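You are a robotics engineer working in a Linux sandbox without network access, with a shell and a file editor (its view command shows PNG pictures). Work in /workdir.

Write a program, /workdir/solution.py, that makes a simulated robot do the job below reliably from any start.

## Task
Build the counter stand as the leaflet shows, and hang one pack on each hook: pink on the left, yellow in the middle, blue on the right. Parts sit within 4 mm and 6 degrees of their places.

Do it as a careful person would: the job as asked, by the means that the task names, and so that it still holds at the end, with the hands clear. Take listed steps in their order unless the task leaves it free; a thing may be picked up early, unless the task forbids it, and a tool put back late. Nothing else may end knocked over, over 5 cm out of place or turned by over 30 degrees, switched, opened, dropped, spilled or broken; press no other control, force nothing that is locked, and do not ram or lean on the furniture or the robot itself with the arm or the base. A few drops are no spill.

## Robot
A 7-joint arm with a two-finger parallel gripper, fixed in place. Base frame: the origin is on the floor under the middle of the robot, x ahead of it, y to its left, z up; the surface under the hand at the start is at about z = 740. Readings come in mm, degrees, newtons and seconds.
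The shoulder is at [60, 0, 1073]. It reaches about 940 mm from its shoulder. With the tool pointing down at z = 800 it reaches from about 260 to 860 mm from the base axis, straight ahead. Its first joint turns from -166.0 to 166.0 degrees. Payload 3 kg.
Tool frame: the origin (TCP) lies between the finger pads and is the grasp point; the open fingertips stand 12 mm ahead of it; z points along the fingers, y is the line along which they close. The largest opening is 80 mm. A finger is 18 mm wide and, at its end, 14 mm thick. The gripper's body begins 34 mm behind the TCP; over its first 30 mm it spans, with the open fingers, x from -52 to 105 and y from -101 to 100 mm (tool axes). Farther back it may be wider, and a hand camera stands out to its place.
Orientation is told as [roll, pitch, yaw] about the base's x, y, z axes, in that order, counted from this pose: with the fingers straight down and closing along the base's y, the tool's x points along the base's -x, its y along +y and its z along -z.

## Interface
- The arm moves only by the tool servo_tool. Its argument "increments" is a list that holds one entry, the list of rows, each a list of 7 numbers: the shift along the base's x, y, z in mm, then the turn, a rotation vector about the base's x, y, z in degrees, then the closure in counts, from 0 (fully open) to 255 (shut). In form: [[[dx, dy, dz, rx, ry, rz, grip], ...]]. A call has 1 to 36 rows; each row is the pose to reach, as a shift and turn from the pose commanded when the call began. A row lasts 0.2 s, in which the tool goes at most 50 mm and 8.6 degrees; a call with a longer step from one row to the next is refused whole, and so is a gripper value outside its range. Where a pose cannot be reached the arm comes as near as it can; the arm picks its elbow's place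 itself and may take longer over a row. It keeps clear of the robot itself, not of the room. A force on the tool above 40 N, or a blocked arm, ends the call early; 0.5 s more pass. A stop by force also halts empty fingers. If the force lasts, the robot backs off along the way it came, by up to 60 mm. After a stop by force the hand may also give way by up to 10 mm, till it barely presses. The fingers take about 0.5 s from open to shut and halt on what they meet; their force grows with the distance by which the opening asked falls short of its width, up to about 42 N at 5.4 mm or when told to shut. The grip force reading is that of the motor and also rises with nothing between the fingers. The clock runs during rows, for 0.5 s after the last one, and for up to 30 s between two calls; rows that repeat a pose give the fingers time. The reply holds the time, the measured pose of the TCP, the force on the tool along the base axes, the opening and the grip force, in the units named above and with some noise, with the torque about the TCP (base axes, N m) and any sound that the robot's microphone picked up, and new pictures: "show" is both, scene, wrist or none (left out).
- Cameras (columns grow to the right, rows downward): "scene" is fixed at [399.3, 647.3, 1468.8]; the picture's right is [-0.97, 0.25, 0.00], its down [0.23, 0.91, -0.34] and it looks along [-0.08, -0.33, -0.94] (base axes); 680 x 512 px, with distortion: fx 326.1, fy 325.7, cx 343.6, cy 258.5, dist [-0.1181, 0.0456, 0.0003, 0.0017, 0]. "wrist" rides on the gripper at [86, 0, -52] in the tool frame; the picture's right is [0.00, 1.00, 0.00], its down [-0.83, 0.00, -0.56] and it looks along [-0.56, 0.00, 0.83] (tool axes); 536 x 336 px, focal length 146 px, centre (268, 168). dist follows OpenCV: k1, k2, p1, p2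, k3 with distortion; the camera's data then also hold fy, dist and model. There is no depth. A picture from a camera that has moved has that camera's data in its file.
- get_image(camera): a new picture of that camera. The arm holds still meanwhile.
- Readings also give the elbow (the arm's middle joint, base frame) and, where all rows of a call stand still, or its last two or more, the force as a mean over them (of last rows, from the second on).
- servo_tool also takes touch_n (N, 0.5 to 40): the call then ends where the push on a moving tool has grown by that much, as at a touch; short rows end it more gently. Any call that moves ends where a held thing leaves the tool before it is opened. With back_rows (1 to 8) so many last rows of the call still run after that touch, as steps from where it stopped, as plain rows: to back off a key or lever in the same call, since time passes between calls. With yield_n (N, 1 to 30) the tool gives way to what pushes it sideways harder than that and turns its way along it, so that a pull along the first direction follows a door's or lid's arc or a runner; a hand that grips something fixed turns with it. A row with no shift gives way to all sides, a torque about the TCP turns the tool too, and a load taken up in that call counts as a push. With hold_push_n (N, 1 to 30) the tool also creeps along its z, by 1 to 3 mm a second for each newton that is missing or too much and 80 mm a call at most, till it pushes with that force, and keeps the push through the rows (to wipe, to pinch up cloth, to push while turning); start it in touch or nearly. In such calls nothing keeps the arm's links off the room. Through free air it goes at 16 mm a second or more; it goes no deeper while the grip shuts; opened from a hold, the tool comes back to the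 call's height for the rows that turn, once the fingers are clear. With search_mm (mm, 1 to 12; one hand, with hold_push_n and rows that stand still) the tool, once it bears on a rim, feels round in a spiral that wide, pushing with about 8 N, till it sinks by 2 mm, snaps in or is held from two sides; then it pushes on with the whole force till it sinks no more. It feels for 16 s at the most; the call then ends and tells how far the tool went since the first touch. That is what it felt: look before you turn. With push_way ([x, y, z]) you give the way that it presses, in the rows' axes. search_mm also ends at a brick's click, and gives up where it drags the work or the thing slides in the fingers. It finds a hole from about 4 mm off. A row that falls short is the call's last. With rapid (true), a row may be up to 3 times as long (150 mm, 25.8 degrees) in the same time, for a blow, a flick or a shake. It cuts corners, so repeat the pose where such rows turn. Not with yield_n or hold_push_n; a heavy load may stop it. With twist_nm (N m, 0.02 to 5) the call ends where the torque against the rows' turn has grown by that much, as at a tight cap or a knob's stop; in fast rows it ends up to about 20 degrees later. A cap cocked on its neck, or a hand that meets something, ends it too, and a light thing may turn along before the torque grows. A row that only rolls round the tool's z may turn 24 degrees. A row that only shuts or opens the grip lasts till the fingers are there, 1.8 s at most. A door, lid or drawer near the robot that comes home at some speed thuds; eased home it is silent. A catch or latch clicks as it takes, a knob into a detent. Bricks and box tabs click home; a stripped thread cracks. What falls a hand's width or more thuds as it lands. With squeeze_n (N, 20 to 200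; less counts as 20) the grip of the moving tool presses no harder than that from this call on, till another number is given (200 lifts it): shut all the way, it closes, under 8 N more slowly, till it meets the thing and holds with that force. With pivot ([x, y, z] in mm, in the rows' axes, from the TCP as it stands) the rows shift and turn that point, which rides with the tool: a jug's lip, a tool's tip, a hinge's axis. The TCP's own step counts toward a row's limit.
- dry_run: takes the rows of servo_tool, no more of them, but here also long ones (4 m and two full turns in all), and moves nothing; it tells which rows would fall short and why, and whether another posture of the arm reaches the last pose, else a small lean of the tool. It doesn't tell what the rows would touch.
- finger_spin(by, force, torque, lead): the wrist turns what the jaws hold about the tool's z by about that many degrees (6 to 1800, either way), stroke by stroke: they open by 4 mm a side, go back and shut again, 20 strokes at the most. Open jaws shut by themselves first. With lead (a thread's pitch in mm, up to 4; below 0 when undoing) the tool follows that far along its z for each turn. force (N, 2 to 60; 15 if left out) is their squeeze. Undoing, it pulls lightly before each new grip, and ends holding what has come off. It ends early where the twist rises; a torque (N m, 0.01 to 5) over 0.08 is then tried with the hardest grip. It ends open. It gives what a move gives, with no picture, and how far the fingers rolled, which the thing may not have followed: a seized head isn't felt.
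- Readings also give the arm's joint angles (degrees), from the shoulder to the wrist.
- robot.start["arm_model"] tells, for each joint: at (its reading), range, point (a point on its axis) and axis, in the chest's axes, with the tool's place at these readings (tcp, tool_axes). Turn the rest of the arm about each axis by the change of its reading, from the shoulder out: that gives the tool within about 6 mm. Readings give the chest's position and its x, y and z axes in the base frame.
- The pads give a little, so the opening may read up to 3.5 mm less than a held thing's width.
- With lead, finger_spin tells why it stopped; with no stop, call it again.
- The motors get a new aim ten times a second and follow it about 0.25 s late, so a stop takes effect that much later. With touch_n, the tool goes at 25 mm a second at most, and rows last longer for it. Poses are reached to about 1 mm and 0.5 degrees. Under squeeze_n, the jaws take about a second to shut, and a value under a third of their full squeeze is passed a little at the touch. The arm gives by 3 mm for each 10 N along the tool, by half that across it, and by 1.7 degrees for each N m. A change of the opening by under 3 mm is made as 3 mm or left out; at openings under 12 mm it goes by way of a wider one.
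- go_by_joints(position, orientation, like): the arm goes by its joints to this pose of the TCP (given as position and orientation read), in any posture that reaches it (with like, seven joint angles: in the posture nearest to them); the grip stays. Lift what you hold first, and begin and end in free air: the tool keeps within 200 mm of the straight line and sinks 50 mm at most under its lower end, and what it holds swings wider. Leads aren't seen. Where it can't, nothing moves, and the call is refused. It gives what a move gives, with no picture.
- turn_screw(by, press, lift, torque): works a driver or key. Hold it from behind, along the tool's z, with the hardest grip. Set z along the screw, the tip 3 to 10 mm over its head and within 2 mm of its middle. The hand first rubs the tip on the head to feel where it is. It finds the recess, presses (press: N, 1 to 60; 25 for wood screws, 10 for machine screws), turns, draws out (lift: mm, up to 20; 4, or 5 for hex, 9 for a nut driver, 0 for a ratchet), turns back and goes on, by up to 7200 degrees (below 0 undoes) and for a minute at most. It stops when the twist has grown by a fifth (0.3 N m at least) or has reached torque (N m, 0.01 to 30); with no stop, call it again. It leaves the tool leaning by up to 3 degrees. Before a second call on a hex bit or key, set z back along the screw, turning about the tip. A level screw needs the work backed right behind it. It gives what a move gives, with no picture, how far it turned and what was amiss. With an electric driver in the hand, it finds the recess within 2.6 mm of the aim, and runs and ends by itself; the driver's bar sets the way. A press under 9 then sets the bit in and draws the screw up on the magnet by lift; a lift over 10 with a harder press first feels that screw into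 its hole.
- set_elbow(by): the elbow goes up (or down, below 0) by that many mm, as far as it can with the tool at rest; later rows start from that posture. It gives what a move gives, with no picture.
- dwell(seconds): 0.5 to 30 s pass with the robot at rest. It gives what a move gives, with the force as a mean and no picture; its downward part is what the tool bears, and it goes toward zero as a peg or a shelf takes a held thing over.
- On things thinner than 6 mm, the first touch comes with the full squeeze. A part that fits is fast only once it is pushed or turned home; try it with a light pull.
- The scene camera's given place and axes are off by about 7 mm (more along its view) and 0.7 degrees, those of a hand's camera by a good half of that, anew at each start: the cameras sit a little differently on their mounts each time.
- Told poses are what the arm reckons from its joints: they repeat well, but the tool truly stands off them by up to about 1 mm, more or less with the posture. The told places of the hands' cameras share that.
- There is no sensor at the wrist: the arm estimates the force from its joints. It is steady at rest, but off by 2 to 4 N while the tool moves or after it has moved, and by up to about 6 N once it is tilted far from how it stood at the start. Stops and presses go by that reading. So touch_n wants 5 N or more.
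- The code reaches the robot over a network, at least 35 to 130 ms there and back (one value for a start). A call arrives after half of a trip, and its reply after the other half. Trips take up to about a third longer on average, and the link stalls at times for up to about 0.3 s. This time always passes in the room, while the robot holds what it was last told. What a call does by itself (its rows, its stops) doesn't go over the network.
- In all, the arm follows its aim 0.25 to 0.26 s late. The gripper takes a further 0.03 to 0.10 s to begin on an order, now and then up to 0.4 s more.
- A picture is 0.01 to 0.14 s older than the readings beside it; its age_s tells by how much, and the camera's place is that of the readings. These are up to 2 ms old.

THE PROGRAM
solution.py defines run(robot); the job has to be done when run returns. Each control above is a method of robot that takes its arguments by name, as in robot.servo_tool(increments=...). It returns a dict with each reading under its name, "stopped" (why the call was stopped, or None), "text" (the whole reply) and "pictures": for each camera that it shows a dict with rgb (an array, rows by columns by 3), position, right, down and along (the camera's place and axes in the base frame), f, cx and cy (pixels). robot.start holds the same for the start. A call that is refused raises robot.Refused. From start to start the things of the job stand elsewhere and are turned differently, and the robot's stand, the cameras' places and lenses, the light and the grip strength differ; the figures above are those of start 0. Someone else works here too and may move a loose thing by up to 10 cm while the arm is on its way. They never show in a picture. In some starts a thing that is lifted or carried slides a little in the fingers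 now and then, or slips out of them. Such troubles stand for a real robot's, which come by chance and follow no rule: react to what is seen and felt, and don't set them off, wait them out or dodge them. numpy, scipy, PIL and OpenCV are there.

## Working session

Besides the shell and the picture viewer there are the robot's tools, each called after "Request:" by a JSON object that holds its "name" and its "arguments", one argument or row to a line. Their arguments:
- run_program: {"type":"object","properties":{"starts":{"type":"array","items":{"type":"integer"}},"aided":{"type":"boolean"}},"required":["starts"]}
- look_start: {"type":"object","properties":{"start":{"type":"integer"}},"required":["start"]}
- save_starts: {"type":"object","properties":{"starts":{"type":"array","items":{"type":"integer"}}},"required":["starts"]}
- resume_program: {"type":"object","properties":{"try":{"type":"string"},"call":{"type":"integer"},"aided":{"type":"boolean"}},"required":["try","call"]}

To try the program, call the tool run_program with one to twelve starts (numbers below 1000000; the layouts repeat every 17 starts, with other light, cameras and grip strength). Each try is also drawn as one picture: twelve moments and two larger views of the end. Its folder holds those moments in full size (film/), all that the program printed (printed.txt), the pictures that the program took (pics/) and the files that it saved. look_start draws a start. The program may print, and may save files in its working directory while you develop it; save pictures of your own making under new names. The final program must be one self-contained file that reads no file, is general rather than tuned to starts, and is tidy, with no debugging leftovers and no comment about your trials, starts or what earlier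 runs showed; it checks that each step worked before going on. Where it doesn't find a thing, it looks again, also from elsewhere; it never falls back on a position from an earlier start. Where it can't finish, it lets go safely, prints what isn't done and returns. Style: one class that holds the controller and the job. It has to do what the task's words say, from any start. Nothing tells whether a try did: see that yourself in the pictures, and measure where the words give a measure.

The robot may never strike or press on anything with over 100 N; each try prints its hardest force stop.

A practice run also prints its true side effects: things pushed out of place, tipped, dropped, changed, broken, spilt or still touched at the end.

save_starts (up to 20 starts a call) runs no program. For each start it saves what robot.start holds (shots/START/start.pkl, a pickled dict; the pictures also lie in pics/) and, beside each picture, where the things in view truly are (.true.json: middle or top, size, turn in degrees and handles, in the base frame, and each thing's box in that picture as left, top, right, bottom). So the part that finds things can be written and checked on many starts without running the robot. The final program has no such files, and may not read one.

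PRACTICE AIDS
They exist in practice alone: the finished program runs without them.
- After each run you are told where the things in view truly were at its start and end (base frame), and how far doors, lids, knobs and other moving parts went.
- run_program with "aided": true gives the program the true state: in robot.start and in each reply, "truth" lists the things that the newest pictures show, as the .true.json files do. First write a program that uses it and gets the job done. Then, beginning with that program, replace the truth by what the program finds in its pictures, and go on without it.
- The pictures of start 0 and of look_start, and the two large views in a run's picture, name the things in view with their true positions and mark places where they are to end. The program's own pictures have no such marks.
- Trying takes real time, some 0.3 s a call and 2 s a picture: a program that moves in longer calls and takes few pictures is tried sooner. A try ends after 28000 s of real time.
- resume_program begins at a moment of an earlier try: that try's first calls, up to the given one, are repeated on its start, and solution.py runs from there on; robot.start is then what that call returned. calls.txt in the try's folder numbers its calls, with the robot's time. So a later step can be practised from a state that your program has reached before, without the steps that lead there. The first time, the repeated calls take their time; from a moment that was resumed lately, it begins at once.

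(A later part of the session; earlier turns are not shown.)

```bash
cd /workdir/src; sed -n 265,395p e_job.py; cat b3_handling.py
```

```text
        rests = [*way.rests, grounded(thing)] if thing.astray else way.rests
        for stop, cost in self._stops(thing, rests, avoid) if moves else ():
            costs = self._efforts(thing, stop, SET_DOWN[:-1], grasps[[move.index for move in moves]])[0]
            costs += [move.cost + cost for move in moves]
            if costs.min() < (best.cost if best else np.inf):
                later = np.argsort(onward + 1000 * ((stop @ way.grasps.pose)[:, 2, 2] > LEVEL))[:80]
                costs += min(*self._efforts(thing, stop, [LIFT], way.grasps[later])[0] + onward[later], dead_end)
            if costs.min() < (best.cost if best else np.inf):
                best = Record(**{**vars(moves[costs.argmin()]), "cost": costs.min(), "stop": stop})
        return best

    def _clearing_move(self, thing, goal):
        """The move that sets aside a loose neighbour which keeps a part from its goal, or None."""
        points = np.vstack([transform(at, thing.shape.points) for at in (thing.pose, goal)])
        neighbours = [other for other in self._loose() if other is not thing and other.pose[2, 3] < POST_LENGTH]
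        neighbours.sort(key=lambda other: cKDTree(points).query(transform(other.pose, other.shape.points))[0].min())
        things = self.things
        for count in range(1, min(len(neighbours), 4) + 1):
            self.things = [other for other in things if all(other is not gone for gone in neighbours[:count])]
            freed = self._direct_move(thing, goal) or self._stopover_move(thing, goal)
            self.things = things
            for neighbour in neighbours[count - 1::-1] if freed else ():
                if move := self._stopover_move(neighbour, avoid=points):
                    move.frees = thing
                    return move
        return None

    def _drag_costs(self, thing, tools, shift):
        """What it costs to drag a part with the tool from each of these poses, and to draw the tool back."""
        slide = shifts(np.linspace((0, 0, 0), shift, 2 + int(norm(shift) / 20)))
        back = interpolate([np.eye(4), BACK], 26, 7)
        paths = np.concatenate([slide @ tools[:, None], slide[-1] @ tools[:, None] @ back], 1)
        gaps = self._clearance(paths, self._posture(tools), 0, -6, thing).min(1)
        return np.where(gaps > -1, cramp(gaps), np.inf)

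    def _touches(self, spots, count, without=None):
        """The best poses in which the shut fingertips come down to any of these spots, with their costs."""
        tools = (shifts(spots)[:, None] @ PRESSES).reshape(-1, 4, 4)
        paths = tools[:, None] @ interpolate([BACK, np.eye(4)], 26, 7)
        gaps = self._clearance(paths, self._posture(paths[:, 0]), 0, -6, without).min(1)
        costs = np.where(gaps > 0, cramp(gaps) / 2 + 8 * (1 + tools[:, 2, 2]), np.inf)
        best = np.argsort(costs + 5 * self.random.random(len(costs)))[:min(count, np.isfinite(costs).sum())]
        return tools[best], costs[best]

    def _drag_starts(self, thing):
        """Yields each way to drag a part with the tool's poses for it: from behind the part, or pressing on it."""
        points, centre = (transform(thing.pose, own) for own in (thing.shape.points, thing.shape.balance[None]))
        low, centre = max(points[:, 2].min(), 0), centre[0]
        bulky = centre[2] - low > 3.5
        tops = np.array([top_over(thing, spot) for spot in HANDLING[thing.name].spots])
        presses, efforts = self._touches(tops, 16, thing)
        efforts += norm(presses[:, :2, 3] - centre[:2], axis=1) / 40 + 14 * bulky
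        for way in DRAG_WAYS:
            yield way, presses, efforts, None
            if bulky:
                in_line = np.abs(np.cross(points - centre, way)[:, 2]) < 15
                rear = ((points[in_line] - centre) @ way).min()
                for height in {low + 3.5, max(low + 3.5, centre[2] - 5)}:
                    spots = np.r_[centre[:2], height] + np.outer(rear - np.array((14, 21)), way)
                    yield way, *self._touches(spots, 8), 7

    def _drag_move(self, thing):
        """The best move that drags a part to where it is easier to take, or None."""
        grasps, middle, moves, ends = grasps_for(thing), middle_of(thing)[:3, 3], [], {}
        points = transform(thing.pose, thing.shape.points)
        for (way, tools, efforts, run_up), length in itertools.product(self._drag_starts(thing), DRAG_LENGTHS):
            shift = way * length
            margin = on_map(self.margin, middle + shift)
            if not len(tools) or margin < 55 or not self._can_shift(thing, thing.pose, shift):
                continue
            costs = efforts + self._drag_costs(thing, tools, shift + way * (run_up or 0)) / 2
            if costs.min() == np.inf:
                continue
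            if tuple(shift) not in ends:
                end = pose(*shift) @ thing.pose
                strain = (self._efforts(thing, end, [LIFT], grasps)[0] + grasps.cost).min()
                ends[tuple(shift)] = min(strain, HOPELESS) if self._can_shift(thing, end, LIFT[:3, 3]) else HOPELESS
            rooms = on_map(self.room, points + np.linspace((0, 0, 0), shift, 8)[:, None])
            blocked = ((rooms == 0) & (points[:, 2] < PLATES - 2)).sum(1)
            repeats = sum(np.exp(-(norm(middle + shift - aim) / 40) ** 2) for aim in self.dragged)
            strain = ends[tuple(shift)]
            cost = (costs.min() + length / (40 if strain < HOPELESS else -20) - np.minimum(rooms[-1], 50).mean() / 6
                    + 15 * repeats + 2 * min(blocked.max() - blocked[0], 5))
            moves.append(Record(thing=thing, tool=tools[costs.argmin()], shift=shift, run_up=run_up, strain=strain,
                                cost=cost))
        return min(moves, key=lambda move: move.cost + move.strain, default=None)

    def _easy_move(self, thing, goal):
        """The move that brings a part on; one that lies awkwardly is dragged first, if that promises to help."""
        moves = [self._direct_move(thing, goal)]
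        if not moves[0] or moves[0].strain > STRAINED:
            moves.append(self._stopover_move(thing, goal))
        fallen = thing.astray and thing.pose[2, 3] < CRADLE_FLOORS[0]
        if fallen and not any(moves):
            if on_map(self.room, transform(thing.pose, thing.shape.points)).min() >= MAP_CELL:
                return None
            moves.append(self._stopover_move(thing))
        moves = [move for move in moves if move]
        strain = min([HOPELESS, *(move.strain + 4 * len(self.snags) for move in moves)])
        if fallen and strain > STRAINED:
            drag = self._drag_move(thing)
            if drag and drag.strain + 7 * len(self.dragged) < strain - 5:
                return drag
        return min(moves, key=lambda move: move.cost + 10 * (move.stop is not None), default=None)

    def _choose(self, place):
        """The next move for a place.  Stray parts go first; hooks for the right side come from the right."""
        goal, loose = self._goal(place), self._loose(place.name)
        strays, ready = ([thing for thing in loose if thing.astray == astray] for astray in (True, False))
        side = -1 if goal[1, 3] < -20 and place.name == "hook" else 1
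        for things, plan in [(strays, self._easy_move), (ready, partial(self._direct_move, usual=True)),
                             (ready, self._easy_move), (loose, self._clearing_move),
                             (strays, lambda thing, _: self._stopover_move(thing) or self._drag_move(thing))]:
            if moves := [move for thing in things if (move := plan(thing, goal))]:
                return min(moves, key=lambda move: move.cost + side * norm(move.thing.pose[:2, 3] * (3, 1)) / 80)
        place.tries += 4
        for thing in loose:
            self._doubt(thing)
        raise RuntimeError(f"no {place.name} can be taken")

    # ------------------------------------------------------------------ handling

    def _bring(self, goal):
        if not self._travel(goal):
            raise RuntimeError("there is no free way")

    def _grasp(self, move):
        """Looks at a part from just above, and grips it."""
        thing, grasp = move.thing, move.grasp
        thing.origin = thing.pose = thing.pose @ pose(rz=move.flip)
        rolled = grasp.pose @ pose(rx=move.roll)

# A grasp: the tool's pose in the part's frame, the part's width there, how much deeper the fingers
# feel for the surface under a thin part, whether the part cannot swivel in it, and how little it is liked.
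GRASP = np.dtype([("pose", float, (4, 4)), ("width", float), ("sink", float), ("firm", bool), ("cost", float)])


def usual_grasps(width, headings, spots, pitches):
    """Grasps from above at spots given as (towards the camera, up); the first spot and pitch are the best."""
    return [(pose(rz=yaw) @ pose(x=-spot[0], z=spot[1], ry=pitch) @ DOWN, width, 0, True,
             abs(pitch - pitches[0]) / 12 + norm(np.subtract(spot, spots[0]) / (20, 5)))
            for yaw, spot, pitch in itertools.product(headings, spots, pitches)]


def blister_grasps():
    """Grasps on a pack's blister, with the fingertips just off the card."""
    turns = [turn for turn in QUARTER_TURNS if turn[0, 2] < -0.5 and abs(turn[2, 1]) > 0.5]
    return [(pose(1.7, 0, 34) @ turn @ pose(ry=pitch) @ pose(x=8 * np.sign(pitch), z=-12.3), 45, 0, True,
             7 + abs(pitch) / 3) for turn in turns for pitch in (0, -12, 12)]


def other_grasps(body, cores, pitches):
    """Grasps on a part's cores from all sides, as far as the hand keeps clear of the rest of it."""
    grasps = []
    for core, turn, offset, pitch, deep in itertools.product(cores, QUARTER_TURNS, OFFSETS, pitches, (True, False)):
        length, width, depth = np.abs(np.ptp(core, axis=0) @ turn[:3, :3])
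        thin, flush = depth < 5 and width > 20, abs(body.size @ turn[:3, 2]) < 5
        if width > 70 or abs(offset) > max(length / 2 - 6, 0) or flush and pitch or depth < 15 and not deep:
            continue
        reach = -1.5 if thin else np.clip(depth - 1.5, 6.5, 16) - 4 * (not deep)
        cos, sin = np.cos(np.radians(pitch)), abs(np.sin(np.radians(pitch)))
        pad = reach - depth / 2 - 9 * (cos + sin)
        tool = shifts(core.mean(0)) @ turn @ pose(x=offset, z=pad, ry=pitch) @ pose(z=-3)
        centres = transform(tool, hand_solids(width + 6).mean(1))
        part, solid = np.indices((len(HAND), len(body.centres))).reshape(2, -1)
        gaps = box_gaps(centres[part] - body.centres[solid], np.tile(tool[:3, :3], (len(part), 1, 1)),
                        HAND_HALVES[part], body.halves[solid])
        if gaps.min() > 2:
            slight = max(width, min(length, depth)) < 10
            cost = 6 + abs(pitch) / (6 if thin else 15) + np.hypot(offset, pad) / 20 + 5 * (not deep) + 4 * slight
            grasps.append((tool, width, thin * 10 / cos, not (slight and width < 5), cost))
    return grasps


def slot_tries(slack, last_slack):
    """Shifts with which a part is tried in a slot, each with how far short of its place it may seem to stop."""
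    nudges = [(0, 0), (0, 0), (1.5, 0), (-1.5, 0), (0, 2), (0, -2), (0, 6), (0, -6)]
    return [(x, y, 0, slack) for x, y in nudges] + [(0, 0, 0, last_slack)]


def handling(name, spare, usual, entry, tries, cores, rolls=(0,), rests=(), perches=(), pitches=5, special=()):
    """How a kind of part is taken and put.

    The fingers open by a spare width to take it, and a roll tips the hand away from a neighbour.  The
    entry is the way into its place, as poses in the frame of that place.  To be taken anew, it is
    set down on the table in one of its rests, or on top of an upright in one of its perches.  To be
    dragged, it is pressed at one of its spots.
    """
    grasps = np.rec.array([*usual, *special, *other_grasps(KINDS[name].shape, cores, PITCHES[:pitches])], GRASP)
    spots = [core.mean(0) + offset * np.eye(3)[np.ptp(core, axis=0).argmax()]
             for core in cores for offset in OFFSETS if abs(offset) < np.ptp(core, axis=0).max() / 2 - 6]
    return Record(spare=spare, usual=grasps[:len(usual)], grasps=grasps, entry=entry, tries=tries, rolls=rolls,
                  rests=rests, perches=perches, spots=spots)


def spun(poses, yaws=range(0, 360, 30)):
    return [pose(rz=yaw) @ each for yaw in yaws for each in poses]


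def flat(height, middle):
    """The poses of a part that lies on either face, with its middle over the origin."""
    return [pose(z=height, ry=90 * s) @ pose(z=-middle) for s in SIDES]


ACROSS = (90, -90)
LEANS = (0, -12, 12, -24, 24, -6, 6, -16, 16, -19, 20, 30, 36)
ROLLS = (0, -6, 6, -11, 11, -17, 17)
OFFSETS = (0, -25, 25, -45, 45, -60, 60, -110, 110)
PITCHES = (0, -22, 22, -45, 45, -11, 11, -33, 33)
HOOK_LYING = [pose(z=7.4, ry=90) @ pose(z=-3), *(pose(z=8.7, rx=90 * s, rz=90) @ pose(x=5, z=-3) for s in SIDES)]
POST_LYING = [flat(8, 142)[0], *(pose(z=10, rx=90 * s) @ pose(z=-142) for s in SIDES)]
HANDLING = {
    "upright": handling(
        "upright", 24, usual_grasps(20, (0,), [(0, 264)], (-25, -15, -35, 0)), [pose(z=58), pose(z=-4.5)],
        slot_tries(5, 12), [box(-8, 8, -10, 10, 0, POST_LENGTH)],
        rests=POST_LYING, perches=spun(POST_LYING)),
    "strip": handling(
        "strip", 11, usual_grasps(3, ACROSS, [(30, 31), (30, 35), (30, 39)], LEANS[:3]), [pose(z=40), pose(z=-3)],
        slot_tries(5, 16), [box(-1.5, 1.5, -120, 120, 0, 35)], ROLLS, [pose()], spun(flat(1.5, 17.5))),
    "bar": handling(
        "bar", 16, usual_grasps(8, ACROSS, [(0, 15), *itertools.product((22, -22, 55, -55), (18, 24.5))], LEANS[:5]),
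        [pose(-25, 3, 29), pose(-4, 3, 23, rz=-1.5), pose(-4, -1.5, 23, rz=-1.5), pose(0.3, -1.5, 23), pose(0.3, 0, 19),
         pose(z=-4)], slot_tries(3, 7),
        [box(-4, 4, near * s, far * s, 0, BAR_HEIGHT) for s in SIDES for near, far in ((9.5, 75.5), (95, 130))],
        ROLLS, [pose()], spun(flat(4, 10))),
    "hook": handling(
        "hook", 16, usual_grasps(15.1, ACROSS, [(0, 14)], LEANS),
        [pose(-2, 0, 42), pose(-2, 0, 13), pose(0.3, 0, 13), pose(z=-3)], slot_tries(3.5, 4.5),
        [*(box(-7.7, 7.4, -8.7, 8.7, low, 18.8) for low in (0, -17.5)), box(-48, -32, -4.1, 4.1, -17.1, ARM_TOP)],
        rests=[pose(z=17.5), *HOOK_LYING], perches=spun(HOOK_LYING, (-30, 0, 30, 150, 180, 210)), pitches=9,
        special=usual_grasps(15.1, ACROSS, [(5, 14), (-5, 14)], LEANS[:5])),
    "header": handling(
        "header", 17, usual_grasps(3, ACROSS, [(0, 56), (30, 56)], LEANS[:5]),
        [pose(z=50, ry=2.5), pose(z=-4, ry=2.5)], slot_tries(13, 17), [box(-1.5, 1.5, -124, 124, 0, 68)],
        rests=[pose()], perches=spun(flat(1.5, 35))),
    **dict.fromkeys(NOTCHES, handling(
        "pink", 11, usual_grasps(2.2, ACROSS, [(-21, 92.5)], LEANS[:7]),
        [pose(x=-42, z=32), pose(x=-40, z=6), pose(z=6), pose(z=0.7)],
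        [(0, y, z, 15) for y, z in ((0, 0), (0, 4), (0, -4), (0, 8), (5, 1), (-5, 1))],
        [box(-1.1, 1.1, -32, 32, 0, 91)], perches=spun(flat(7, 37)), special=blister_grasps())),
}
SET_DOWN = [pose(z=40), pose(z=7), pose(z=-5)]
BACK = pose(z=-52)
LEVEL = 0.15
LIFT = pose(z=52)
SLIDES = np.arange(-1.0, 36)
SWINGS = [pose(rx=roll) for roll in (0, -2.5, 2.5, -5, 5, -8, 8)] + [pose(ry=pitch) for pitch in (-6, 6, -14, 14)]

# Poses of the tool whose shut fingertips touch the origin; ways in which a part may be dragged, and how far.
PRESSES = np.array([pose(ry=pitch, rz=yaw) @ DOWN @ pose(x=9 * np.sign(pitch), z=-12)
                    for yaw in range(0, 360, 30) for pitch in (0, 15, -15, 30, 45, 60)])
DRAG_WAYS = np.array([pose(rz=yaw)[:3, 0] for yaw in range(0, 360, 15)])
DRAG_LENGTHS = (20, 45, 80, 130)
STRAINED = 17.0
HOPELESS = 45.0


def grasps_for(thing):
    """A part's grasps; to pinch a card that lies aslant, both fingers come down to its lower edge."""
    grasps = HANDLING[thing.name].grasps.copy()
    for grasp, flip in itertools.product(grasps, (0, 180) if abs(thing.pose[2, 0]) > 0.87 else ()):
        at = thing.pose @ pose(rz=flip)
        tips = at @ grasp.pose @ pose(z=12)
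        if grasp.sink and tips[2, 2] < 0:
            across = tips[:3, 1]
            turn = np.degrees(np.cross(across, across * (1, 1, 0)))
            grasp.pose = inv(at) @ moved(tips, np.r_[0, 0, -abs(across[2]) * grasp.width / 2, turn]) @ pose(z=-12)
    return grasps


def opening_for(thing, width, roll=0):
    return np.minimum(width + HANDLING[thing.name].spare + abs(roll) / 5, 80)


COUNTS = {"leaflet": 1, "header": 1, "strip": 1, "bar": 2, "upright": 2, "pink": 2, "yellow": 2, "blue": 2, "hook": 6}
SPREADS = {"base": (8, 8, 0, 0, 0, 3), "leaflet": (8, 8, 4, 0, 0, 3), "bar": (4, 8, 5, 1.5, 0, 3),
           "strip": (4, 8, 4, 0.5, 3, 3), "header": (4, 8, 4, 0.5, 2, 3)}
PACK_SPREAD = (8, 3, 1, 3, 3, 5)

# How far off a part may be and count as seated, a pack as hanging on its hook, and as hanging square.
SEATED = (3.5, 3.5, 3.5, 6, 8, 6)
HANGING = (24, 7, 4.5, 12, 12, 25)
SQUARE = (3, 3, 4.5, 4, 12, 4)

CLEAR_SCORE = 0.65
FAIR_SCORE = 0.38
LEAST_MATCH = 0.22
TRIES = 24
MOVES = 130
PATIENCE = 5400.0

TABLE_HEIGHT = 740.0
TABLE = np.array([(-300, 330), (-560, 640)])
MAP_CELL = 10
PARKING = (-200, 0)
SEARCH_SPOTS = [(-100, 300), (-100, 0), (-130, -300), (120, -300), (120, 0), (0, 500), (-50, -480)]


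def on_map(values, points):
    """What a map of the table holds for the spots under these points."""
    cells = np.clip((points[..., :2] - TABLE[:, 0]) // MAP_CELL, 0, np.subtract(values.shape, 1)).astype(int)
    return values[cells[..., 0], cells[..., 1]]


def stations(*rows):
    """Poses of the tool from rows of (x, y, z, pitch, yaw)."""
    return np.array([pose(x, y, z, ry=pitch, rz=yaw) @ DOWN for x, y, z, pitch, yaw in rows])


# The line, in the tool's frame, along which its camera sees best; and poses from which it looks.
SIGHT = np.array([-0.34, 0, 0.94])
OVERVIEW = stations((-170, -330, 345, 0, 0), (-150, -110, 345, 0, -40), (-130, 130, 345, 0, 40), (-150, 390, 345, 0, 0))
BASE_VIEWS = stations((-60, 40, 120, 0, 80), (-10, 0, 150, -20, 30), (-90, 0, 130, 22, 0), (-60, -20, 120, 0, -80))
STOCK_VIEWS = stations((-190, -230, 220, -10, -25), (-190, -410, 220, -10, 15))
POST_VIEWS = stations((-90, 70, 280, -8, 0), (-90, -70, 280, -8, 0))
FRONT_VIEWS = stations((-170, 60, 230, -25, 0), (-170, -60, 300, -25, 0))
HOME = pose(-150, 0, 400) @ DOWN
ALOFT = pose(-170, 0, 500) @ DOWN
RISES = (0, 35, 70, 120, 180, 240, 300, 360)
TWISTED = 80


class StandBuilder:
    """Finds the parts with the cameras, and puts them together in the leaflet's order.

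    A step that goes wrong raises RuntimeError, and is tried again from what the cameras then show.
    """

    def __init__(self, robot):
        self.robot, self.reply = robot, robot.start
        model, chest = self.reply["arm_model"], np.array(self.reply["chest position"])
        tool = pose(*(chest + model["tcp"]))
        tool[:3, :3] = Rotation.from_matrix(np.transpose(model["tool_axes"])).as_matrix()
        low, high = np.transpose(model["range"])
        self.arm = Record(zero=np.array(model["at"]), points=chest + model["point"], tool=tool,
                          axes=model["axis"] / norm(model["axis"], axis=1, keepdims=True),
                          low=np.maximum(low, EASY_LOW), high=np.minimum(high, EASY_HIGH))
        self.scene_camera = self.reply["pictures"]["scene"]["position"]
        self.frame = pose(z=TABLE_HEIGHT)
        self.mount, self.eye = None, np.eye(4)
        self.white, self.table_tint, self.hand_rim = np.ones(3, np.float32), np.full(3, 9.0), 31
        self.room = np.zeros(np.ptp(TABLE, axis=1) // MAP_CELL)
        self.margin = np.ones_like(self.room)
        self.random = np.random.default_rng(0)
        self.things, self.snags, self.dragged, self.ways_in, self.places = [], [], [], [], self._places()
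        self.opening, self.held, self.held_width, self.grip = 80.0, None, 0.0, np.eye(4)
        self.hand = None
        self.mishap, self.inspected = None, False
```

```bash
cd /workdir/src; cat b_parts.py b2_robot.py d_motion.py
```

```text
SIDES = (1, -1)

# The stand's measures.
POST_Y = 140.0
SOCKET_FLOOR = 14.3
CRADLE_FLOORS = (91.5, 213.5)
CRADLE_X = -12.3
SLOT_FLOOR = 264.3
POST_LENGTH = 284.5
CHANNEL_X = -99.0
CHANNEL_FLOOR = 16.0
NOTCHES = {"pink": 85.0, "yellow": 0.0, "blue": -85.0}
BAR_HEIGHT = 22.0
NOTCH_FLOOR = 17.0
HOOK_DROOP = -2.0
ARM_TOP = -14.2
PACK_X = -34.0
HOLE = (72.0, 84.3)
HEADER_TAB = 8.0


def base_shape():
    solids = [("white", box(-109.8, 39.3, -164.5, 164.5, 2.3, 12.6))]
    for s in SIDES:
        solids.append(("dark", wall(CHANNEL_X + 5.8 * s, CHANNEL_X + 2 * s, 12.6, 24.2, 1, 1, -124.7, 124.7)))
        solids.append(("dark", box(CHANNEL_X - 2, CHANNEL_X + 2, 121.8 * s, 124.7 * s, 12.6, 24.2)))
        for y in (POST_Y, -POST_Y):
            solids.append(("white", wall(12.2 * s, 8.2 * s, 12.6, 47.2, 1.5, 1, y - 14.2, y + 14.2)))
            solids.append(("white", wall(y + 14.2 * s, y + 10.2 * s, 12.6, 47.2, 1.5, 0, -8.2, 8.2)))
    return shape(*solids)


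def upright_shape():
    solids = [("white", box(-8, 8, -10, 10, 0, SLOT_FLOOR))]
    solids += [("white", wall(8 * s, 2 * s, SLOT_FLOOR, POST_LENGTH, 2.9, 1, -10, 10)) for s in SIDES]
    for z in CRADLE_FLOORS:
        solids.append(("dark", box(-20.5, -8, -10, 10, z - 7, z)))
        solids.append(("dark", wall(-20.5, -16.5, z, z + 16.5, 1.6, 1, -10, 10)))
    return shape(*solids)


def bar_shape():
    profile = [(-4, 0), (4, 0), (4, 14.8), (2.6, NOTCH_FLOOR), (-2.6, NOTCH_FLOOR), (-4, 14.8)]
    solids = [prism(profile, 1, -150.7, 150.7)]
    for s in SIDES:
        solids.append(box(-7.9, 7.9, 150.7 * s, 157 * s, 0, BAR_HEIGHT))
        solids.append(wall(150.7 * s, 94.5 * s, 1, BAR_HEIGHT, 1.9, 0, -4, 4))
        land = [(9.5, 1), (75.5, 1), (75.5, 19), (73.6, BAR_HEIGHT), (11.4, BAR_HEIGHT), (9.5, 19)]
        solids.append(prism(np.array(land) * (s, 1), 0, -4, 4))
    return shape(*[("orange", solid) for solid in solids])


def hook_shape():
    tip = [(-54.1, ARM_TOP), (-54.1, ARM_TOP - 2.9), (-60.8, -12.4), (-60.8, -11.4)]
    solids = [box(-7.7, 7.4, -8.7, 8.7, 0, 18.8), box(-7.7, -4.1, -8.7, 8.7, -17.5, 0),
              box(4.1, 7.4, -8.7, 8.7, -10.7, 0), box(-54.1, -7.7, -4.1, 4.1, ARM_TOP - 2.9, ARM_TOP),
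              prism(tip, 1, -4.1, 4.1)]
    return shape(*[("dark", solid) for solid in solids])


def pack_shape(colour):
    spans = [(-32, 32, 0, HOLE[0]), (-32, -10, *HOLE), (10, 32, *HOLE), (-32, 32, HOLE[1], 91)]
    return shape(*[(colour, box(-1.1, 1.1, *span)) for span in spans], ("clear", box(-7, 7, -25, 25, 13, 55)))


def header_shape():
    tab = [(-128, HEADER_TAB), (-128, 4), (-124, 0), (124, 0), (128, 4), (128, HEADER_TAB)]
    return shape(("purple", box(-1.5, 1.5, -154, 154, HEADER_TAB, 68)), ("purple", prism(tab, 0, -1.5, 1.5)))


def card_marks(colour, half_length, rows, top):
    along = np.linspace(4 - half_length, half_length - 4, 11)
    around = np.vstack([lattice(0, (half_length + 7, -half_length - 7), np.linspace(*rows, 3)),
                        lattice(0, along[::3], (-7, top + 7))])
    return [(colour, lattice(0, along, rows), 1.15), (colour, around, -0.7)]


def pack_kind(colour):
    face = np.vstack([lattice(0, (-28, -16, 16, 28), (61, 74, 87)), lattice(0, (-29, 29), (20, 40))])
    around = np.vstack([lattice(0, (-39, 39), (40, 64, 86)), lattice(0, (-24, 0, 24), 98)])
    return Record(shape=pack_shape(colour), key=(0, 0, 63), cell=4, rest=pose(z=8), two_faced=True,
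                  marks=[(colour, face, 1), (colour, around, -0.7)])


BASE_RIM = np.vstack([lattice((-124, 53), np.linspace(-150, 150, 5), 6), lattice((-95, -55, -15), (-178, 178), 6)])
LEAFLET_FOOT = np.linspace(-205, 205, 9)

# For each kind of thing: its shape; a key point that shows its first colour and the grid on which
# that point is sought; how it stands in its holder; whether it is the same after half a turn; and
# marks, groups of points that do (weight above 0) or do not (below 0) show a colour.
KINDS = {
    "base": Record(
        shape=base_shape(), key=(-35, 0, 12), cell=12, rest=pose(), two_faced=False,
        marks=[("bright", lattice((-80, -50, -22, 30), np.linspace(-155, 155, 6), 12), 1.6),
               ("bright", lattice(CHANNEL_X, np.linspace(-115, 115, 9), 22), -0.6),
               ("bright", BASE_RIM, -0.7), ("white", BASE_RIM, -0.3), ("dark", BASE_RIM, -1.2)]),
    "leaflet": Record(
        shape=shape(("white", box(-1, 1, -215, 215, 0, 298))), key=(0, 0, 8), cell=8, rest=pose(ry=30),
        two_faced=False,
        marks=[("white", np.vstack([lattice(0, LEAFLET_FOOT, 7), lattice(0, (-207, 207), (35, 70))]), 1),
               ("white", np.vstack([lattice(0, LEAFLET_FOOT, -9), lattice(0, (-226, 226), (10, 40))]), -1)]),
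    "upright": Record(
        shape=upright_shape(), key=(-16, 0, 96), cell=4, rest=pose(z=8), two_faced=False,
        marks=[("dark", lattice(-17, (-5, 5), (90, 102, 212, 224)), 0.6),
               ("white", lattice(0, (-5, 5), (55, 70, 140, 160, 180, 255, 275)), 0.4),
               ("dark", lattice(-17, (-19, 19), (96, 218)), -0.3),
               ("dark", lattice(-12, 0, (68, 126, 190, 248)), -0.3)]),
    "bar": Record(
        shape=bar_shape(), key=(0, 0, 9), cell=4, rest=pose(z=4), two_faced=True,
        marks=[("orange", lattice(0, np.linspace(-152, 152, 17), 10), 1),
               ("orange", lattice((-3, 3), (-165, 165), (7, 15)), -0.3),
               ("orange", np.vstack([lattice((-16, 16), (-120, -40, 40, 120), 10),
                                     lattice(0, (-120, 120), (-10, 32))]), -0.3)]),
    "strip": Record(
        shape=shape(("yellow", box(-1.5, 1.5, -120, 120, 0, 35))), key=(0, 0, 29), cell=4, rest=pose(z=8),
        two_faced=True, marks=card_marks("yellow", 120, (4, 31), 35)),
    "header": Record(
        shape=header_shape(), key=(0, 0, 58), cell=5, rest=pose(z=8), two_faced=True,
        marks=card_marks("purple", 154, (12, 56, 63), 68)),
    "hook": Record(
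        shape=hook_shape(), key=(0, 0, 9), cell=3, rest=pose(z=40, ry=HOOK_DROOP), two_faced=False,
        marks=[("dark", np.vstack([lattice((-4, 4), (-5, 5), (4, 15)), lattice(-6, (-5, 5), -10)]), 0.5),
               ("dark", lattice(np.linspace(-18, -55, 6), 0, -15.5), 0.5),
               ("dark", np.vstack([lattice((-30, -50), (-11, 11), -15.5), [(-70, 0, -14), (-35, 0, 2), (-35, 0, -30)],
                                   [(0, 18, 12), (0, -18, 12), (17, 0, 12), (0, 0, 29)]]), -0.6)]),
    **{colour: pack_kind(colour) for colour in NOTCHES},
}

# Points in a card's print or in its notches, which tell which way up it is.
BLANKS = {"strip": lattice(0, np.linspace(-62, 62, 40), (23, 25.5, 28)),
          "header": lattice(0, (-149, -142, -135, 135, 142, 149), (2, 4))}

# What holds a part that stands ready, in that part's frame.
HOLDERS = {"upright": block(-13, 13, -15, 15, -8, 29), "hook": block(-4, 4, -20, 20, -40, 0),
           **dict.fromkeys(NOTCHES, block(-6, 6, -38, 38, -8, 12))}


def new_thing(name, place, views=(), body=None):
    """A thing is sure while its pose is known, and astray once it has left where it stood ready."""
    kind = KINDS.get(name)
    return Record(name=name, kind=kind, shape=body or kind.shape, pose=place, origin=place, views=list(views), score=0,
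                  sure=True, astray=False)


# The tool with its fingers straight down and its camera towards -x.
DOWN = np.diag([-1.0, 1.0, -1.0, 1.0])

# The shut hand in the tool's frame: its body, its fingers and what stands out above them.
FINGER = [box(-9, 9, 0, 15, -6, 12), box(-10, 10, 3, 21, -14, -6), box(-10.5, 10.5, 7, 26, -34, -14)]
HAND = np.array([box(-21, 21, -101, 101, -62, -34), *(solid * (1, s, 1) for s in SIDES for solid in FINGER),
                 box(-31, 31, -101, 101, -105, -55), box(-52, -28, -16, 16, -92, -45), box(72, 105, -15, 15, -80, -42),
                 box(28, 72, -15, 15, -100, -60), box(-25, 25, -100, 105, -145, -105)])
HAND_SIDES = np.array([0, 1, 1, 1, -1, -1, -1, 0, 0, 0, 0, 0])
HAND_HALVES = np.ptp(HAND, axis=1) / 2

# Balls that cover the arm: sideways, lengthways and radius on the forearm, from the wrist; and
# outwards, along the tool and radius on the wrist.
FOREARM = np.array([(55, 0, 55), (80, 0, 50), (90, -55, 40), (85, -95, 36), (70, -135, 38), (45, -180, 48),
                    (0, -220, 60), (0, -300, 60), (0, -380, 62)])
WRIST = np.array([(0, 0, 52), (44, 0, 50), (88, -35, 48), (88, 10, 48), (88, 55, 47), (88, 85, 45)])
TRUNK = block(-200, 110, -110, 110, -900, 100)
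SCENE_CAMERA = block(-45, 45, -45, 45, -25, 300)

# The joints keep off a stretched elbow, a straight wrist and an elbow swung far out.
EASY_LOW = (-180, -180, -100, 36, -180, 0, -360)
EASY_HIGH = (180, 180, 100, 180, 180, 180, 360)
EASE_PER_DEGREE = np.array([1, 1, 0.5, 0.7, 1, 0.8, 1])

# A gap that is wide enough, the height of the holders' plates, and that of all that may lie unseen.
ROOMY = 20.0
PLATES = 8.0
CLUTTER = 42.0


def fingertips(tools, widths):
    """Where the two fingers end as they come down on a part of some width."""
    return transform(tools, np.multiply.outer(widths / 2 + 10, lattice(0, SIDES, 0)) + (0, 0, 12))


def hand_solids(openings):
    """The corners of the hand's boxes at one opening or at each of many."""
    return HAND + np.multiply.outer(openings, HAND_SIDES)[..., None, None] * (0, 0.5, 0)


    # ------------------------------------------------------------------ the arm's model

    def _chain(self, joints):
        """For rows of joint angles: the tool's pose, and each joint's point and axis."""
        arm = self.arm
        turns = Rotation.from_rotvec(((joints - arm.zero)[..., None] * arm.axes).reshape(-1, 3), degrees=True)
        links = np.tile(np.eye(4), (len(joints), 8, 1, 1))
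        links[:, 0] = inv(self.frame)
        links[:, 1:, :3, :3] = turns.as_matrix().reshape(-1, 7, 3, 3)
        links[:, 1:, :3, 3] = arm.points - (links[:, 1:, :3, :3] @ arm.points[..., None])[..., 0]
        for i in range(1, 8):
            links[:, i] = links[:, i - 1] @ links[:, i]
        points, axes = ((links[:, :7, :3, :3] @ rows[..., None])[..., 0] for rows in (arm.points, arm.axes))
        return links[:, 7] @ arm.tool, points + links[:, :7, :3, 3], axes

    def _follow(self, paths, joints, free=np.ones(7)):
        """The joints, the arm's balls and its ease (below 0 it fails) as the tool follows each of many paths."""
        tool, points, axes = self._chain(joints)
        record = []
        for targets in paths.swapaxes(0, 1):
            error = difference(tool, targets) * np.repeat([0.001, np.pi / 180], 3)
            effect = np.concatenate([np.cross(axes, tool[:, None, :3, 3] - points) / 1000, axes], 2) * free[:, None]
            step = effect @ np.linalg.solve(effect.swapaxes(1, 2) @ effect + 1e-5 * np.eye(6), error[..., None])
            joints = joints + np.clip(np.degrees(step[..., 0]), -25, 25)
            tool, points, axes = self._chain(joints)
            wrist, along = points[:, None, 4], tool[:, None, :3, 2]
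            outwards = np.cross(along, axes[:, None, 5])
            balls = [wrist + FOREARM[:, :1] * axes[:, None, 5] + FOREARM[:, 1:2] * axes[:, None, 4],
                     wrist + WRIST[:, :1] * outwards + WRIST[:, 1:2] * along]
            ease = np.minimum(joints - self.arm.low, self.arm.high - joints) * EASE_PER_DEGREE
            ease = np.minimum(ease.min(1), 25 - 5 * norm(tool[:, :3, 3] - targets[:, :3, 3], axis=1))
            record.append((joints, np.concatenate(balls, 1), ease))
        return [np.stack(column, 1) for column in zip(*record)]

    def _posture(self, tools):
        """The joints that give these poses of the tool with the elbow at its highest."""
        places = self.frame @ tools @ DOWN
        joints = np.tile(self.arm.zero * (0, 1, 0, 1, 0, 1, 0), (len(tools), 1))
        joints[:, 0] = np.degrees(np.arctan2(places[:, 1, 3], places[:, 0, 3] - self.arm.points[0, 0]))
        joints[:, 6] = joints[:, 0] - heading(places)
        starts = self._chain(joints)[0]
        legs = difference(starts, tools)
        paths = np.array([moved(start, np.outer(np.minimum(np.arange(1, 15) / 12, 1), leg))
                          for start, leg in zip(starts, legs)])
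        joints = self._follow(paths, joints, np.array([1, 1, 0, 1, 1, 1, 1]))[0][:, -1]
        middle = (self.arm.low[6] + self.arm.high[6]) / 2
        joints[:, 6] = (joints[:, 6] - middle + 180) % 360 + middle - 180
        return joints

    def _clearance(self, paths, joints, openings, floor, without=None, load=None):
        """The gap that the hand, the arm and a load keep to all else at each step of each path.

        The fingers are to stay above the floor; the rest keeps above the holders' plates as well.
        """
        count = max(map(len, paths))
        paths = np.array([path[np.minimum(np.arange(count), len(path) - 1)] for path in paths])
        _, balls, ease = self._follow(paths, np.broadcast_to(joints, (len(paths), 7)))
        mounts = shifts(hand_solids(np.broadcast_to(openings, len(paths))).mean(2))
        halves = HAND_HALVES
        if load:
            mounts = np.concatenate([mounts, np.tile(self.grip @ shifts(load.shape.centres), (len(paths), 1, 1, 1))], 1)
            halves = np.vstack([halves, load.shape.halves + 6])
        boxes = (paths[:, :, None] @ mounts[:, None]).reshape(-1, len(halves), 4, 4)
        centres = np.concatenate([boxes[..., :3, 3], balls.reshape(len(boxes), -1, 3)], 1)
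        radii = np.r_[norm(halves, axis=1), FOREARM[:, 2] + 4, WRIST[:, 2] + 2]
        depths = np.tile(radii, (len(boxes), 1))
        depths[:, :len(halves)] = (np.abs(boxes[..., 2, :3]) * halves).sum(2)
        floors = np.full(len(radii), max(floor, PLATES))
        floors[np.flatnonzero(HAND_SIDES)] = floor
        gaps = np.minimum(centres[..., 2] - depths - floors, ROOMY)
        fixtures = [Record(shape=body, pose=inv(self.frame) @ shifts(point))
                    for body, point in ((TRUNK, self.arm.points[1]), (SCENE_CAMERA, self.scene_camera))]
        for body in fixtures + [thing for thing in self.things if thing is not self.held and thing is not without]:
            local = transform(inv(body.pose), centres)
            step, part = np.nonzero(point_gaps(local - body.shape.middle, body.shape.size / 2) - radii < gaps)
            offsets = local[step, part, None] - body.shape.centres
            near = point_gaps(offsets, body.shape.halves) - radii[part, None]
            pair, solid = np.nonzero((near < ROOMY) & (part < len(halves))[:, None])
            axes = body.pose[:3, :3].T @ boxes[step[pair], part[pair], :3, :3]
            near[pair, solid] = box_gaps(offsets[pair, solid], axes, halves[part[pair]], body.shape.halves[solid])
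            gaps[step, part] = np.minimum(gaps[step, part], near.min(1))
        return np.minimum(gaps.min(1).reshape(ease.shape), np.maximum(ease, 2 * ease - 6))

    def _turns(self, goal):
        """The tool's poses as the joints go evenly to a goal; a tool that turns like that keeps them in range."""
        start, end = np.array(self.reply["joint angles"]), self._posture(goal[None])[0]
        between = np.linspace(start, end, 2 + int(np.abs(end - start)[4:].max() / 40))[1:]
        return np.array([self.tool, *self._chain(between)[0][:-1], goal])

    @staticmethod
    def _routes(turns):
        """Ways through free air, the shortest first, as (length, knots); a knot is a point and a share of the turns."""
        (ax, ay, az), (bx, by, bz) = turns[[0, -1], :3, 3]
        angle = norm(difference(turns[:-1], turns[1:])[:, 3:], axis=1).sum()
        routes = []
        heights = [max(az, bz) + rise for rise in RISES if rise < 50 or max(az, bz) + rise < 480]
        heights += [az + rise for rise in RISES if az + rise < bz - 30]
        lanes = [(ax, bx), (-115, -115), (-165, -165), (-220, -220)]
        for height, (near, far), plumb, shares in itertools.product(
                heights, lanes, (500, 70, 10), [(0, 1), (1, 1), (0, 0)]):
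            if height - min(az, bz) > plumb or plumb == 500:
                last = ((2 * far + bx) / 3, by, bz) if height < bz else (bx, by, min(height, bz + plumb))
                knots = np.array([(ax, ay, az, 0), (ax, ay, min(height, az + plumb), 0), (near, ay, height, shares[0]),
                                  (far, by, height, shares[1]), (*last, 1), (bx, by, bz, 1)])
                routes.append((norm(np.diff(knots * (1, 1, 1, angle), axis=0), axis=1).sum(), knots))
        return sorted(routes, key=lambda route: route[0])

    @staticmethod
    def _corners(knots, turns):
        """The poses of a route."""
        corners = [turns[0]]
        for a, b in zip(knots, knots[1:]):
            for *point, share in np.linspace(a, b, len(turns) if b[3] > a[3] else 2)[1:]:
                corners.append(turns[round(share * (len(turns) - 1))].copy())
                corners[-1][:3, 3] = point
        return corners

    def _route_gaps(self, paths):
        opening = max(self.opening, self.reply["opening"])
        return self._clearance(paths, self.reply["joint angles"], opening, CLUTTER, load=self.held)

    def _plan(self, goal):
        """The poses of a short and roomy route that is tight, if at all, only at its ends; or None.

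        A load is carried low, away from the edge, and over bare table rather than over other things.
        """
        turns = self._turns(goal)
        routes, best, least = self._routes(turns), None, np.inf
        while routes and routes[0][0] < least:
            batch, routes = routes[:24], routes[24:]
            corners = [self._corners(knots, turns) for _, knots in batch]
            paths = [interpolate(poses, 20, 7) for poses in corners]
            for (length, _), poses, path, gap in zip(batch, corners, paths, self._route_gaps(paths)):
                gap = gap[:len(path)]
                needed = np.minimum(np.maximum.accumulate(gap), np.maximum.accumulate(gap[::-1])[::-1])
                cost = length + 3 * ((ROOMY - gap) ** 2).sum()
                if self.held:
                    spots = (path @ self.grip @ shifts(self.held.shape.middle))[:, :3, 3]
                    risks = 0.5 + ramp(on_map(self.room, spots), 50, 10) + 3 * ramp(spots[:, 0] - TABLE[0, 0], 110, 40)
                    cost += norm(np.diff(spots, axis=0), axis=1) @ (risks * (spots[:, 2] / 180) ** 2)[1:]
                if (gap > np.minimum(needed, 6) - 2).all() and gap[-1] > -25 and cost < least:
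                    best, least = poses[1:], cost
        return best

    def _way_out(self):
        """The poses of the roomiest way out: back the way the tool came, or to one side and then up."""
        tool, sides = self.tool, range(-120, 121, 40)
        ways = [[pose(x, y, z) @ tool, pose(x, y, max(430 - tool[2, 3], z)) @ tool]
                for x, y, z in lattice(sides, sides, (0, 40))]
        if self.ways_in:
            ways.append(self.ways_in.pop()[::-1])
        paths = [interpolate([tool, *way], 20, 7) for way in ways]
        costs = [len(path) + (cramp(gap[:len(path)]) ** 2).sum() for path, gap in zip(paths, self._route_gaps(paths))]
        return ways[np.argmin(costs)]

    # ------------------------------------------------------------------ moving

    @staticmethod
    def _tool_in_robot(reply):
        return pose(*reply["position"], *reply["orientation"]) @ DOWN

    @property
    def tool(self):
        return inv(self.frame) @ self._tool_in_robot(self.reply)

    def _servo(self, poses, **options):
        """Sends one call's rows, and keeps track of what is held."""
        steps = difference(self._tool_in_robot(self.reply), self.frame @ poses)
        closure = round(255 * (1 - self.opening / 80))
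        self.reply = self.robot.servo_tool(increments=[[[*step, closure] for step in steps.tolist()]], **options)
        if self.held:
            self.held.pose = self.tool @ self.grip
            if self.reply["opening"] < 0.36 * self.held_width or "left the tool" in (self.reply["stopped"] or ""):
                lost, self.held = self.held, None
                lost.pose[2, 3] -= transform(lost.pose, lost.shape.corners)[:, 2].min()
                lost.sure = False
                raise RuntimeError(f"the {lost.name} slipped out of the fingers")

    def _run(self, corners, stride, **options):
        """Moves the tool through poses, and tells whether it came to the last one unhindered."""
        rows = interpolate([self.tool, *corners], stride, 7.5, pause=True)
        rows = np.concatenate([rows[1:], rows[-1:]])
        while len(rows):
            too_far = norm(difference(self.tool, rows[:36])[:, 3:], axis=1) > 165
            count = too_far.argmax() if too_far.any() else len(too_far)
            self._servo(rows[:count], **options)
            if self.reply["stopped"] or norm(self.tool[:3, 3] - rows[count - 1, :3, 3]) > 5:
                return False
            rows = rows[count:]
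        return True

    def _feel(self, goal, stride=5):
        """Moves slowly, stops at a touch, and tells whether the tool got there or nearly."""
        return self._run([goal], stride, touch_n=8) or norm(self.tool[:3, 3] - goal[:3, 3]) < 2.5

    def _set_opening(self, opening, **options):
        self.opening = opening
        self._servo(np.array([self.tool] * 3), **options)

    def _raise_elbow(self):
        elbow = self._chain(self._posture(self.tool[None]))[1][0, 3]
        if norm(transform(self.frame, elbow[None]) - self.reply["elbow"]) > 35:
            self.reply = self.robot.set_elbow(by=100)

    def _go(self, corners, **options):
        """Moves through free air, and tells whether the arm could reach every pose."""
        reached = self._run(corners, 30 if self.held else 42, **options)
        if self.reply["stopped"]:
            raise RuntimeError("the arm was stopped on its way")
        self._raise_elbow()
        return reached

    def _withdraw(self, goal):
        """Goes to a pose high before the stand, or at least out of a tight spot."""
        if corners := self._plan(goal):
            self.ways_in = []
            self._go(corners)
        else:
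            self._go(self._way_out(), touch_n=12)

    def _untwist(self):
        """Brings the shoulder's joints back to their plain posture, high over all things."""
        self._withdraw(ALOFT)
        place, joints = self.frame @ ALOFT @ DOWN, self.reply["joint angles"]
        angles = Rotation.from_matrix(place[:3, :3]).as_euler("xyz", degrees=True)
        stages = np.linspace(joints, self._posture(ALOFT[None])[0], 2 + int(abs(joints[2]) / 50))
        for stage in stages[1:] if self.tool[2, 3] > HOME[2, 3] else ():
            self.reply = self.robot.go_by_joints(position=place[:3, 3].tolist(), orientation=angles.tolist(),
                                                 like=stage.tolist())

    def _travel(self, goal):
        """Goes to a pose, if need be by way of a point high before the stand; tells whether there is a free way."""
        for _ in range(3):
            if abs(self.reply["joint angles"][2]) > TWISTED and not self.held:
                self._attempt(self._untwist)
            if corners := self._plan(goal):
                self.ways_in.append([self.tool, *corners])
                if self._go(corners):
                    return True
            if norm(difference(self.tool, HOME)) < 5:
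                break
            self._withdraw(HOME)
        return False
```

```bash
cd /workdir/dev; ls ../ ; ls ../runs 2>/dev/null | tail -5; cat ev.sh; cat log.py | head -120
```

```text
dev
pics
runs
shots
solution.py
src
start0
v
025_start220
026_start204
027_start204
028_start213
029_start213
#!/bin/bash
# ev.sh RUN START : the events of a run, without the plain takes and puts
grep -v '^  #\|^    fit\|^    gauge\|^    [a-z]* 0\.\|^SURVEY\|^DOUBT\|^PUT' /workdir/runs/$(printf %03d $1)_start$2/log.txt | grep -v '^TAKE.*[0-9]  *$' | sed 's/  */ /g; s/, /,/g; s/\.[0-9] / /g; s/\.[0-9]\]/]/g; s/\. / /g; s/\.\]/]/g; s/\[ /[/g; s/ \]/]/g; s/-0\b/0/g; s/\(w [0-9]*\)\.[0-9]*/\1/; s/truth-est/err/; s/ from call / #/' | cut -c1-${3:-130}
# ---- development wrapper
import pickle, time, traceback, warnings
warnings.simplefilter('ignore')
np.set_printoptions(precision=1, suppress=True, linewidth=200)
LOG = []
MEASURE = True
def show(T): return np.r_[T[:3, 3], Rotation.from_matrix(T[:3, :3]).as_euler('xyz', degrees=True)]
def note(*a):
    LOG.append(' '.join(str(x) for x in a))
USUAL = ('clock', 'position', 'orientation', 'ft_force', 'ft_torque', 'opening', 'finger_force', 'joint angles', 'elbow', 'chest position', 'chest axes', 'mean force', "joints allow a turn about the tool's z of", 'stops so far')
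class Tape:
    def __init__(s, robot):
        s.robot, s.start, s.Refused, s.tape, s.b, s.pics = robot, robot.start, robot.Refused, [], None, 0
        s.keep('start', {}, robot.start)
    def keep(s, name, k, r):
        r = dict(r)
        if r.get('pictures'):
            r['pictures'] = {c: dict(p, rgb=cv2.imencode('.png', np.asarray(p['rgb']))[1].tobytes()) for c, p in r['pictures'].items()}
        s.tape.append((name, k, r))
    def __getattr__(s, name):
        def call(**k):
            r = getattr(s.robot, name)(**k); s.keep(name, k, r); n = len(s.tape) - 1
            if name == 'get_image':
                s.truth = r.get('truth', []); note('  #%d photo' % n); return r
            extra = [l[:150] for l in r['text'].split('\n') if l.split(':')[0] not in USUAL]
            T = inv(s.b.frame) @ s.b._tool_in_robot(r) @ DOWN
            note('  #%d %.0fs' % (n, r['clock']), name if name != 'servo_tool' else ('feel' if 'touch_n' in k else 'move'), show(T), 'F', r['ft_force'], 'op', r['opening'], 'q3 %.0f q4 %.0f q6 %.0f' % tuple(np.array(r['joint angles'])[[2, 3, 5]]), *extra)
            return r
        return call
class Logged(StandBuilder):
    def true(s, thing):
        c = transform(s.frame @ thing.pose, thing.shape.middle[None])[0]
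        T = sorted(getattr(s.robot, 'truth', []), key=lambda t: norm(t['centre'] - c))[:1]
        return ' '.join('| truth-est %s tilt %s' % ((t['centre'] - c) @ s.frame[:3, :3], t['tilt']) for t in T if norm(t['centre'] - c) < 60)
    def _survey(s):
        super()._survey()
        note('SURVEY frame', show(s.frame), 'eye', difference(np.eye(4), s.eye))
        for th in s.things[1:]:
            if th.name != 'holder': note('   ', th.name, '%.2f' % th.score, show(th.pose), '' if th.sure else 'UNSURE')
    def _measure(s, thing, views, *a, **k):
        before = thing.pose; r = super()._measure(thing, views, *a, **k)
        note('    fit', thing.name, '%.2f' % s._match(thing, views), show(thing.pose), 'moved', difference(before, thing.pose), s.true(thing)); return r
    def _gauge(s, view):
        before = s.grip; super()._gauge(view); d = difference(before, s.grip); m = transform(s.grip @ inv(before), np.zeros((1, 3)))[0]
        note('    gauge', s.held.name, '%.2f' % s._match(s.held, [view]), 'slide', m, d[3:], s.true(s.held), 'SLID' if norm(m) > 3.5 else '')
    def _doubt(s, thing):
        note('DOUBT', thing.name, show(thing.pose)); super()._doubt(thing)
    def _find_fallen(s, name, views, *a):
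        f = super()._find_fallen(name, views, *a)
        note('    search', name, len(views), *['%.2f %s %s' % (t.score, show(t.pose).round().astype(int).tolist(), s.true(t) if t is f[0] else '') for t in f[:2]]); return f
    def _locate(s, thing):
        note('LOCATE', thing.name, 'from call', len(s.robot.tape)); s.robot.states[len(s.robot.tape)] = snapshot(s)
        n = len(s.things); super()._locate(thing)
        note('FOUND' if len(s.things) == n else 'NOTFOUND', thing.name, '%.2f' % s.things[-1].score, show(s.things[-1].pose))
    def _choose(s, place):
        s.robot.states[len(s.robot.tape)] = snapshot(s); return super()._choose(place)
    def _take(s, o):
        T = o.thing.pose @ pose(rz=o.flip) @ o.grasp.pose
        note('TAKE', o.thing.name, show(o.thing.pose), 'tool', show(T @ DOWN), 'w', o.grasp.width, 'roll', o.roll, 'cost %.1f' % o.cost, 'sink' if o.grasp.sink else '', 'astray' if o.thing.astray else ''); return super()._take(o)
    def _drag(s, o):
        note('DRAG', o.thing.name, show(o.thing.pose), 'tool', show(o.tool @ DOWN), 'by', o.shift[:2], 'strain %.0f cost %.1f' % (o.strain, o.cost), 'PUSH' if o.run_up else ''); return super()._drag(o)
    def _put(s, place):
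        note('PUT', place.name, show(s._goal(place))); return super()._put(place)
    def _set_down(s, stop):
        note('SETDOWN', s.held.name, show(stop)); return super()._set_down(stop)
    def _plan(s, goal):
        c = super()._plan(goal)
        if c is None: note('NOWAY', show(s.tool @ DOWN), show(goal @ DOWN)); s.robot.states['noway%d' % len(s.robot.tape)] = dict(snapshot(s), goal=goal)
        return c
    def _inspect(s):
        super()._inspect(); h = s.places[-1].thing
        if h and s.inspected and MEASURE:
            t = new_thing('header', h.pose); vs = s._look_from(stations((-30, 150, 400, -10, 90), (-60, 0, 400, -10, 0), (-30, -150, 400, -10, -90), (0, 0, 410, 0, 90), (0, 0, 410, 0, -90)))
            keep = s.things; s.things = [x for x in keep if x is not h]; s._fit(t, vs, middle_of(t), (3, 3, 3, 1, 5, 1)); s.things = keep
            note('HEADER middle', show(middle_of(t)), len(vs), '%.2f' % s._match(t, vs))
    def _attempt(s, step):
        ok = super()._attempt(step)
        if not ok: note('MISHAP', s.mishap); s.robot.events.append('#%d %s' % (len(s.robot.tape) - 1, s.mishap))
        return ok
def snapshot(s):
    d = {k: getattr(s, k) for k in ('frame', 'eye', 'mount', 'white', 'table_tint', 'hand_rim', 'opening', 'grip', 'held_width')}
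    index = lambda x: next((k for k, t in enumerate(s.things) if t is x), None)
    return dict(d, room=s.room.astype(np.uint8), things=[(t.name, t.pose.copy(), t.sure, t.astray, next((n for n in HOLDERS if HOLDERS[n] is t.shape), None)) for t in s.things],
                placed=[index(p.thing) for p in s.places], held=index(s.held), snags=list(s.snags), dragged=list(s.dragged))
Builder = Logged
def run(robot):
    tape = Tape(robot); tape.states = {}; tape.events = []; b = Builder(tape); tape.b = b; t = time.time()
    try: b.build()
    except Exception:
        note(traceback.format_exc()); print(traceback.format_exc()[-300:])
        try: tape.get_image(camera='wrist'); tape.get_image(camera='scene')
        except Exception: pass
    note('real %.0f cpu %.0f' % (time.time() - t, time.process_time())); print(LOG[-1], 'calls', len(tape.tape), *tape.events[:8])
    open('log.txt', 'w').write('\n'.join(LOG) + '\n'); pickle.dump(tape.tape, open('tape.pkl', 'wb')); pickle.dump(tape.states, open('states.pkl', 'wb'))
```

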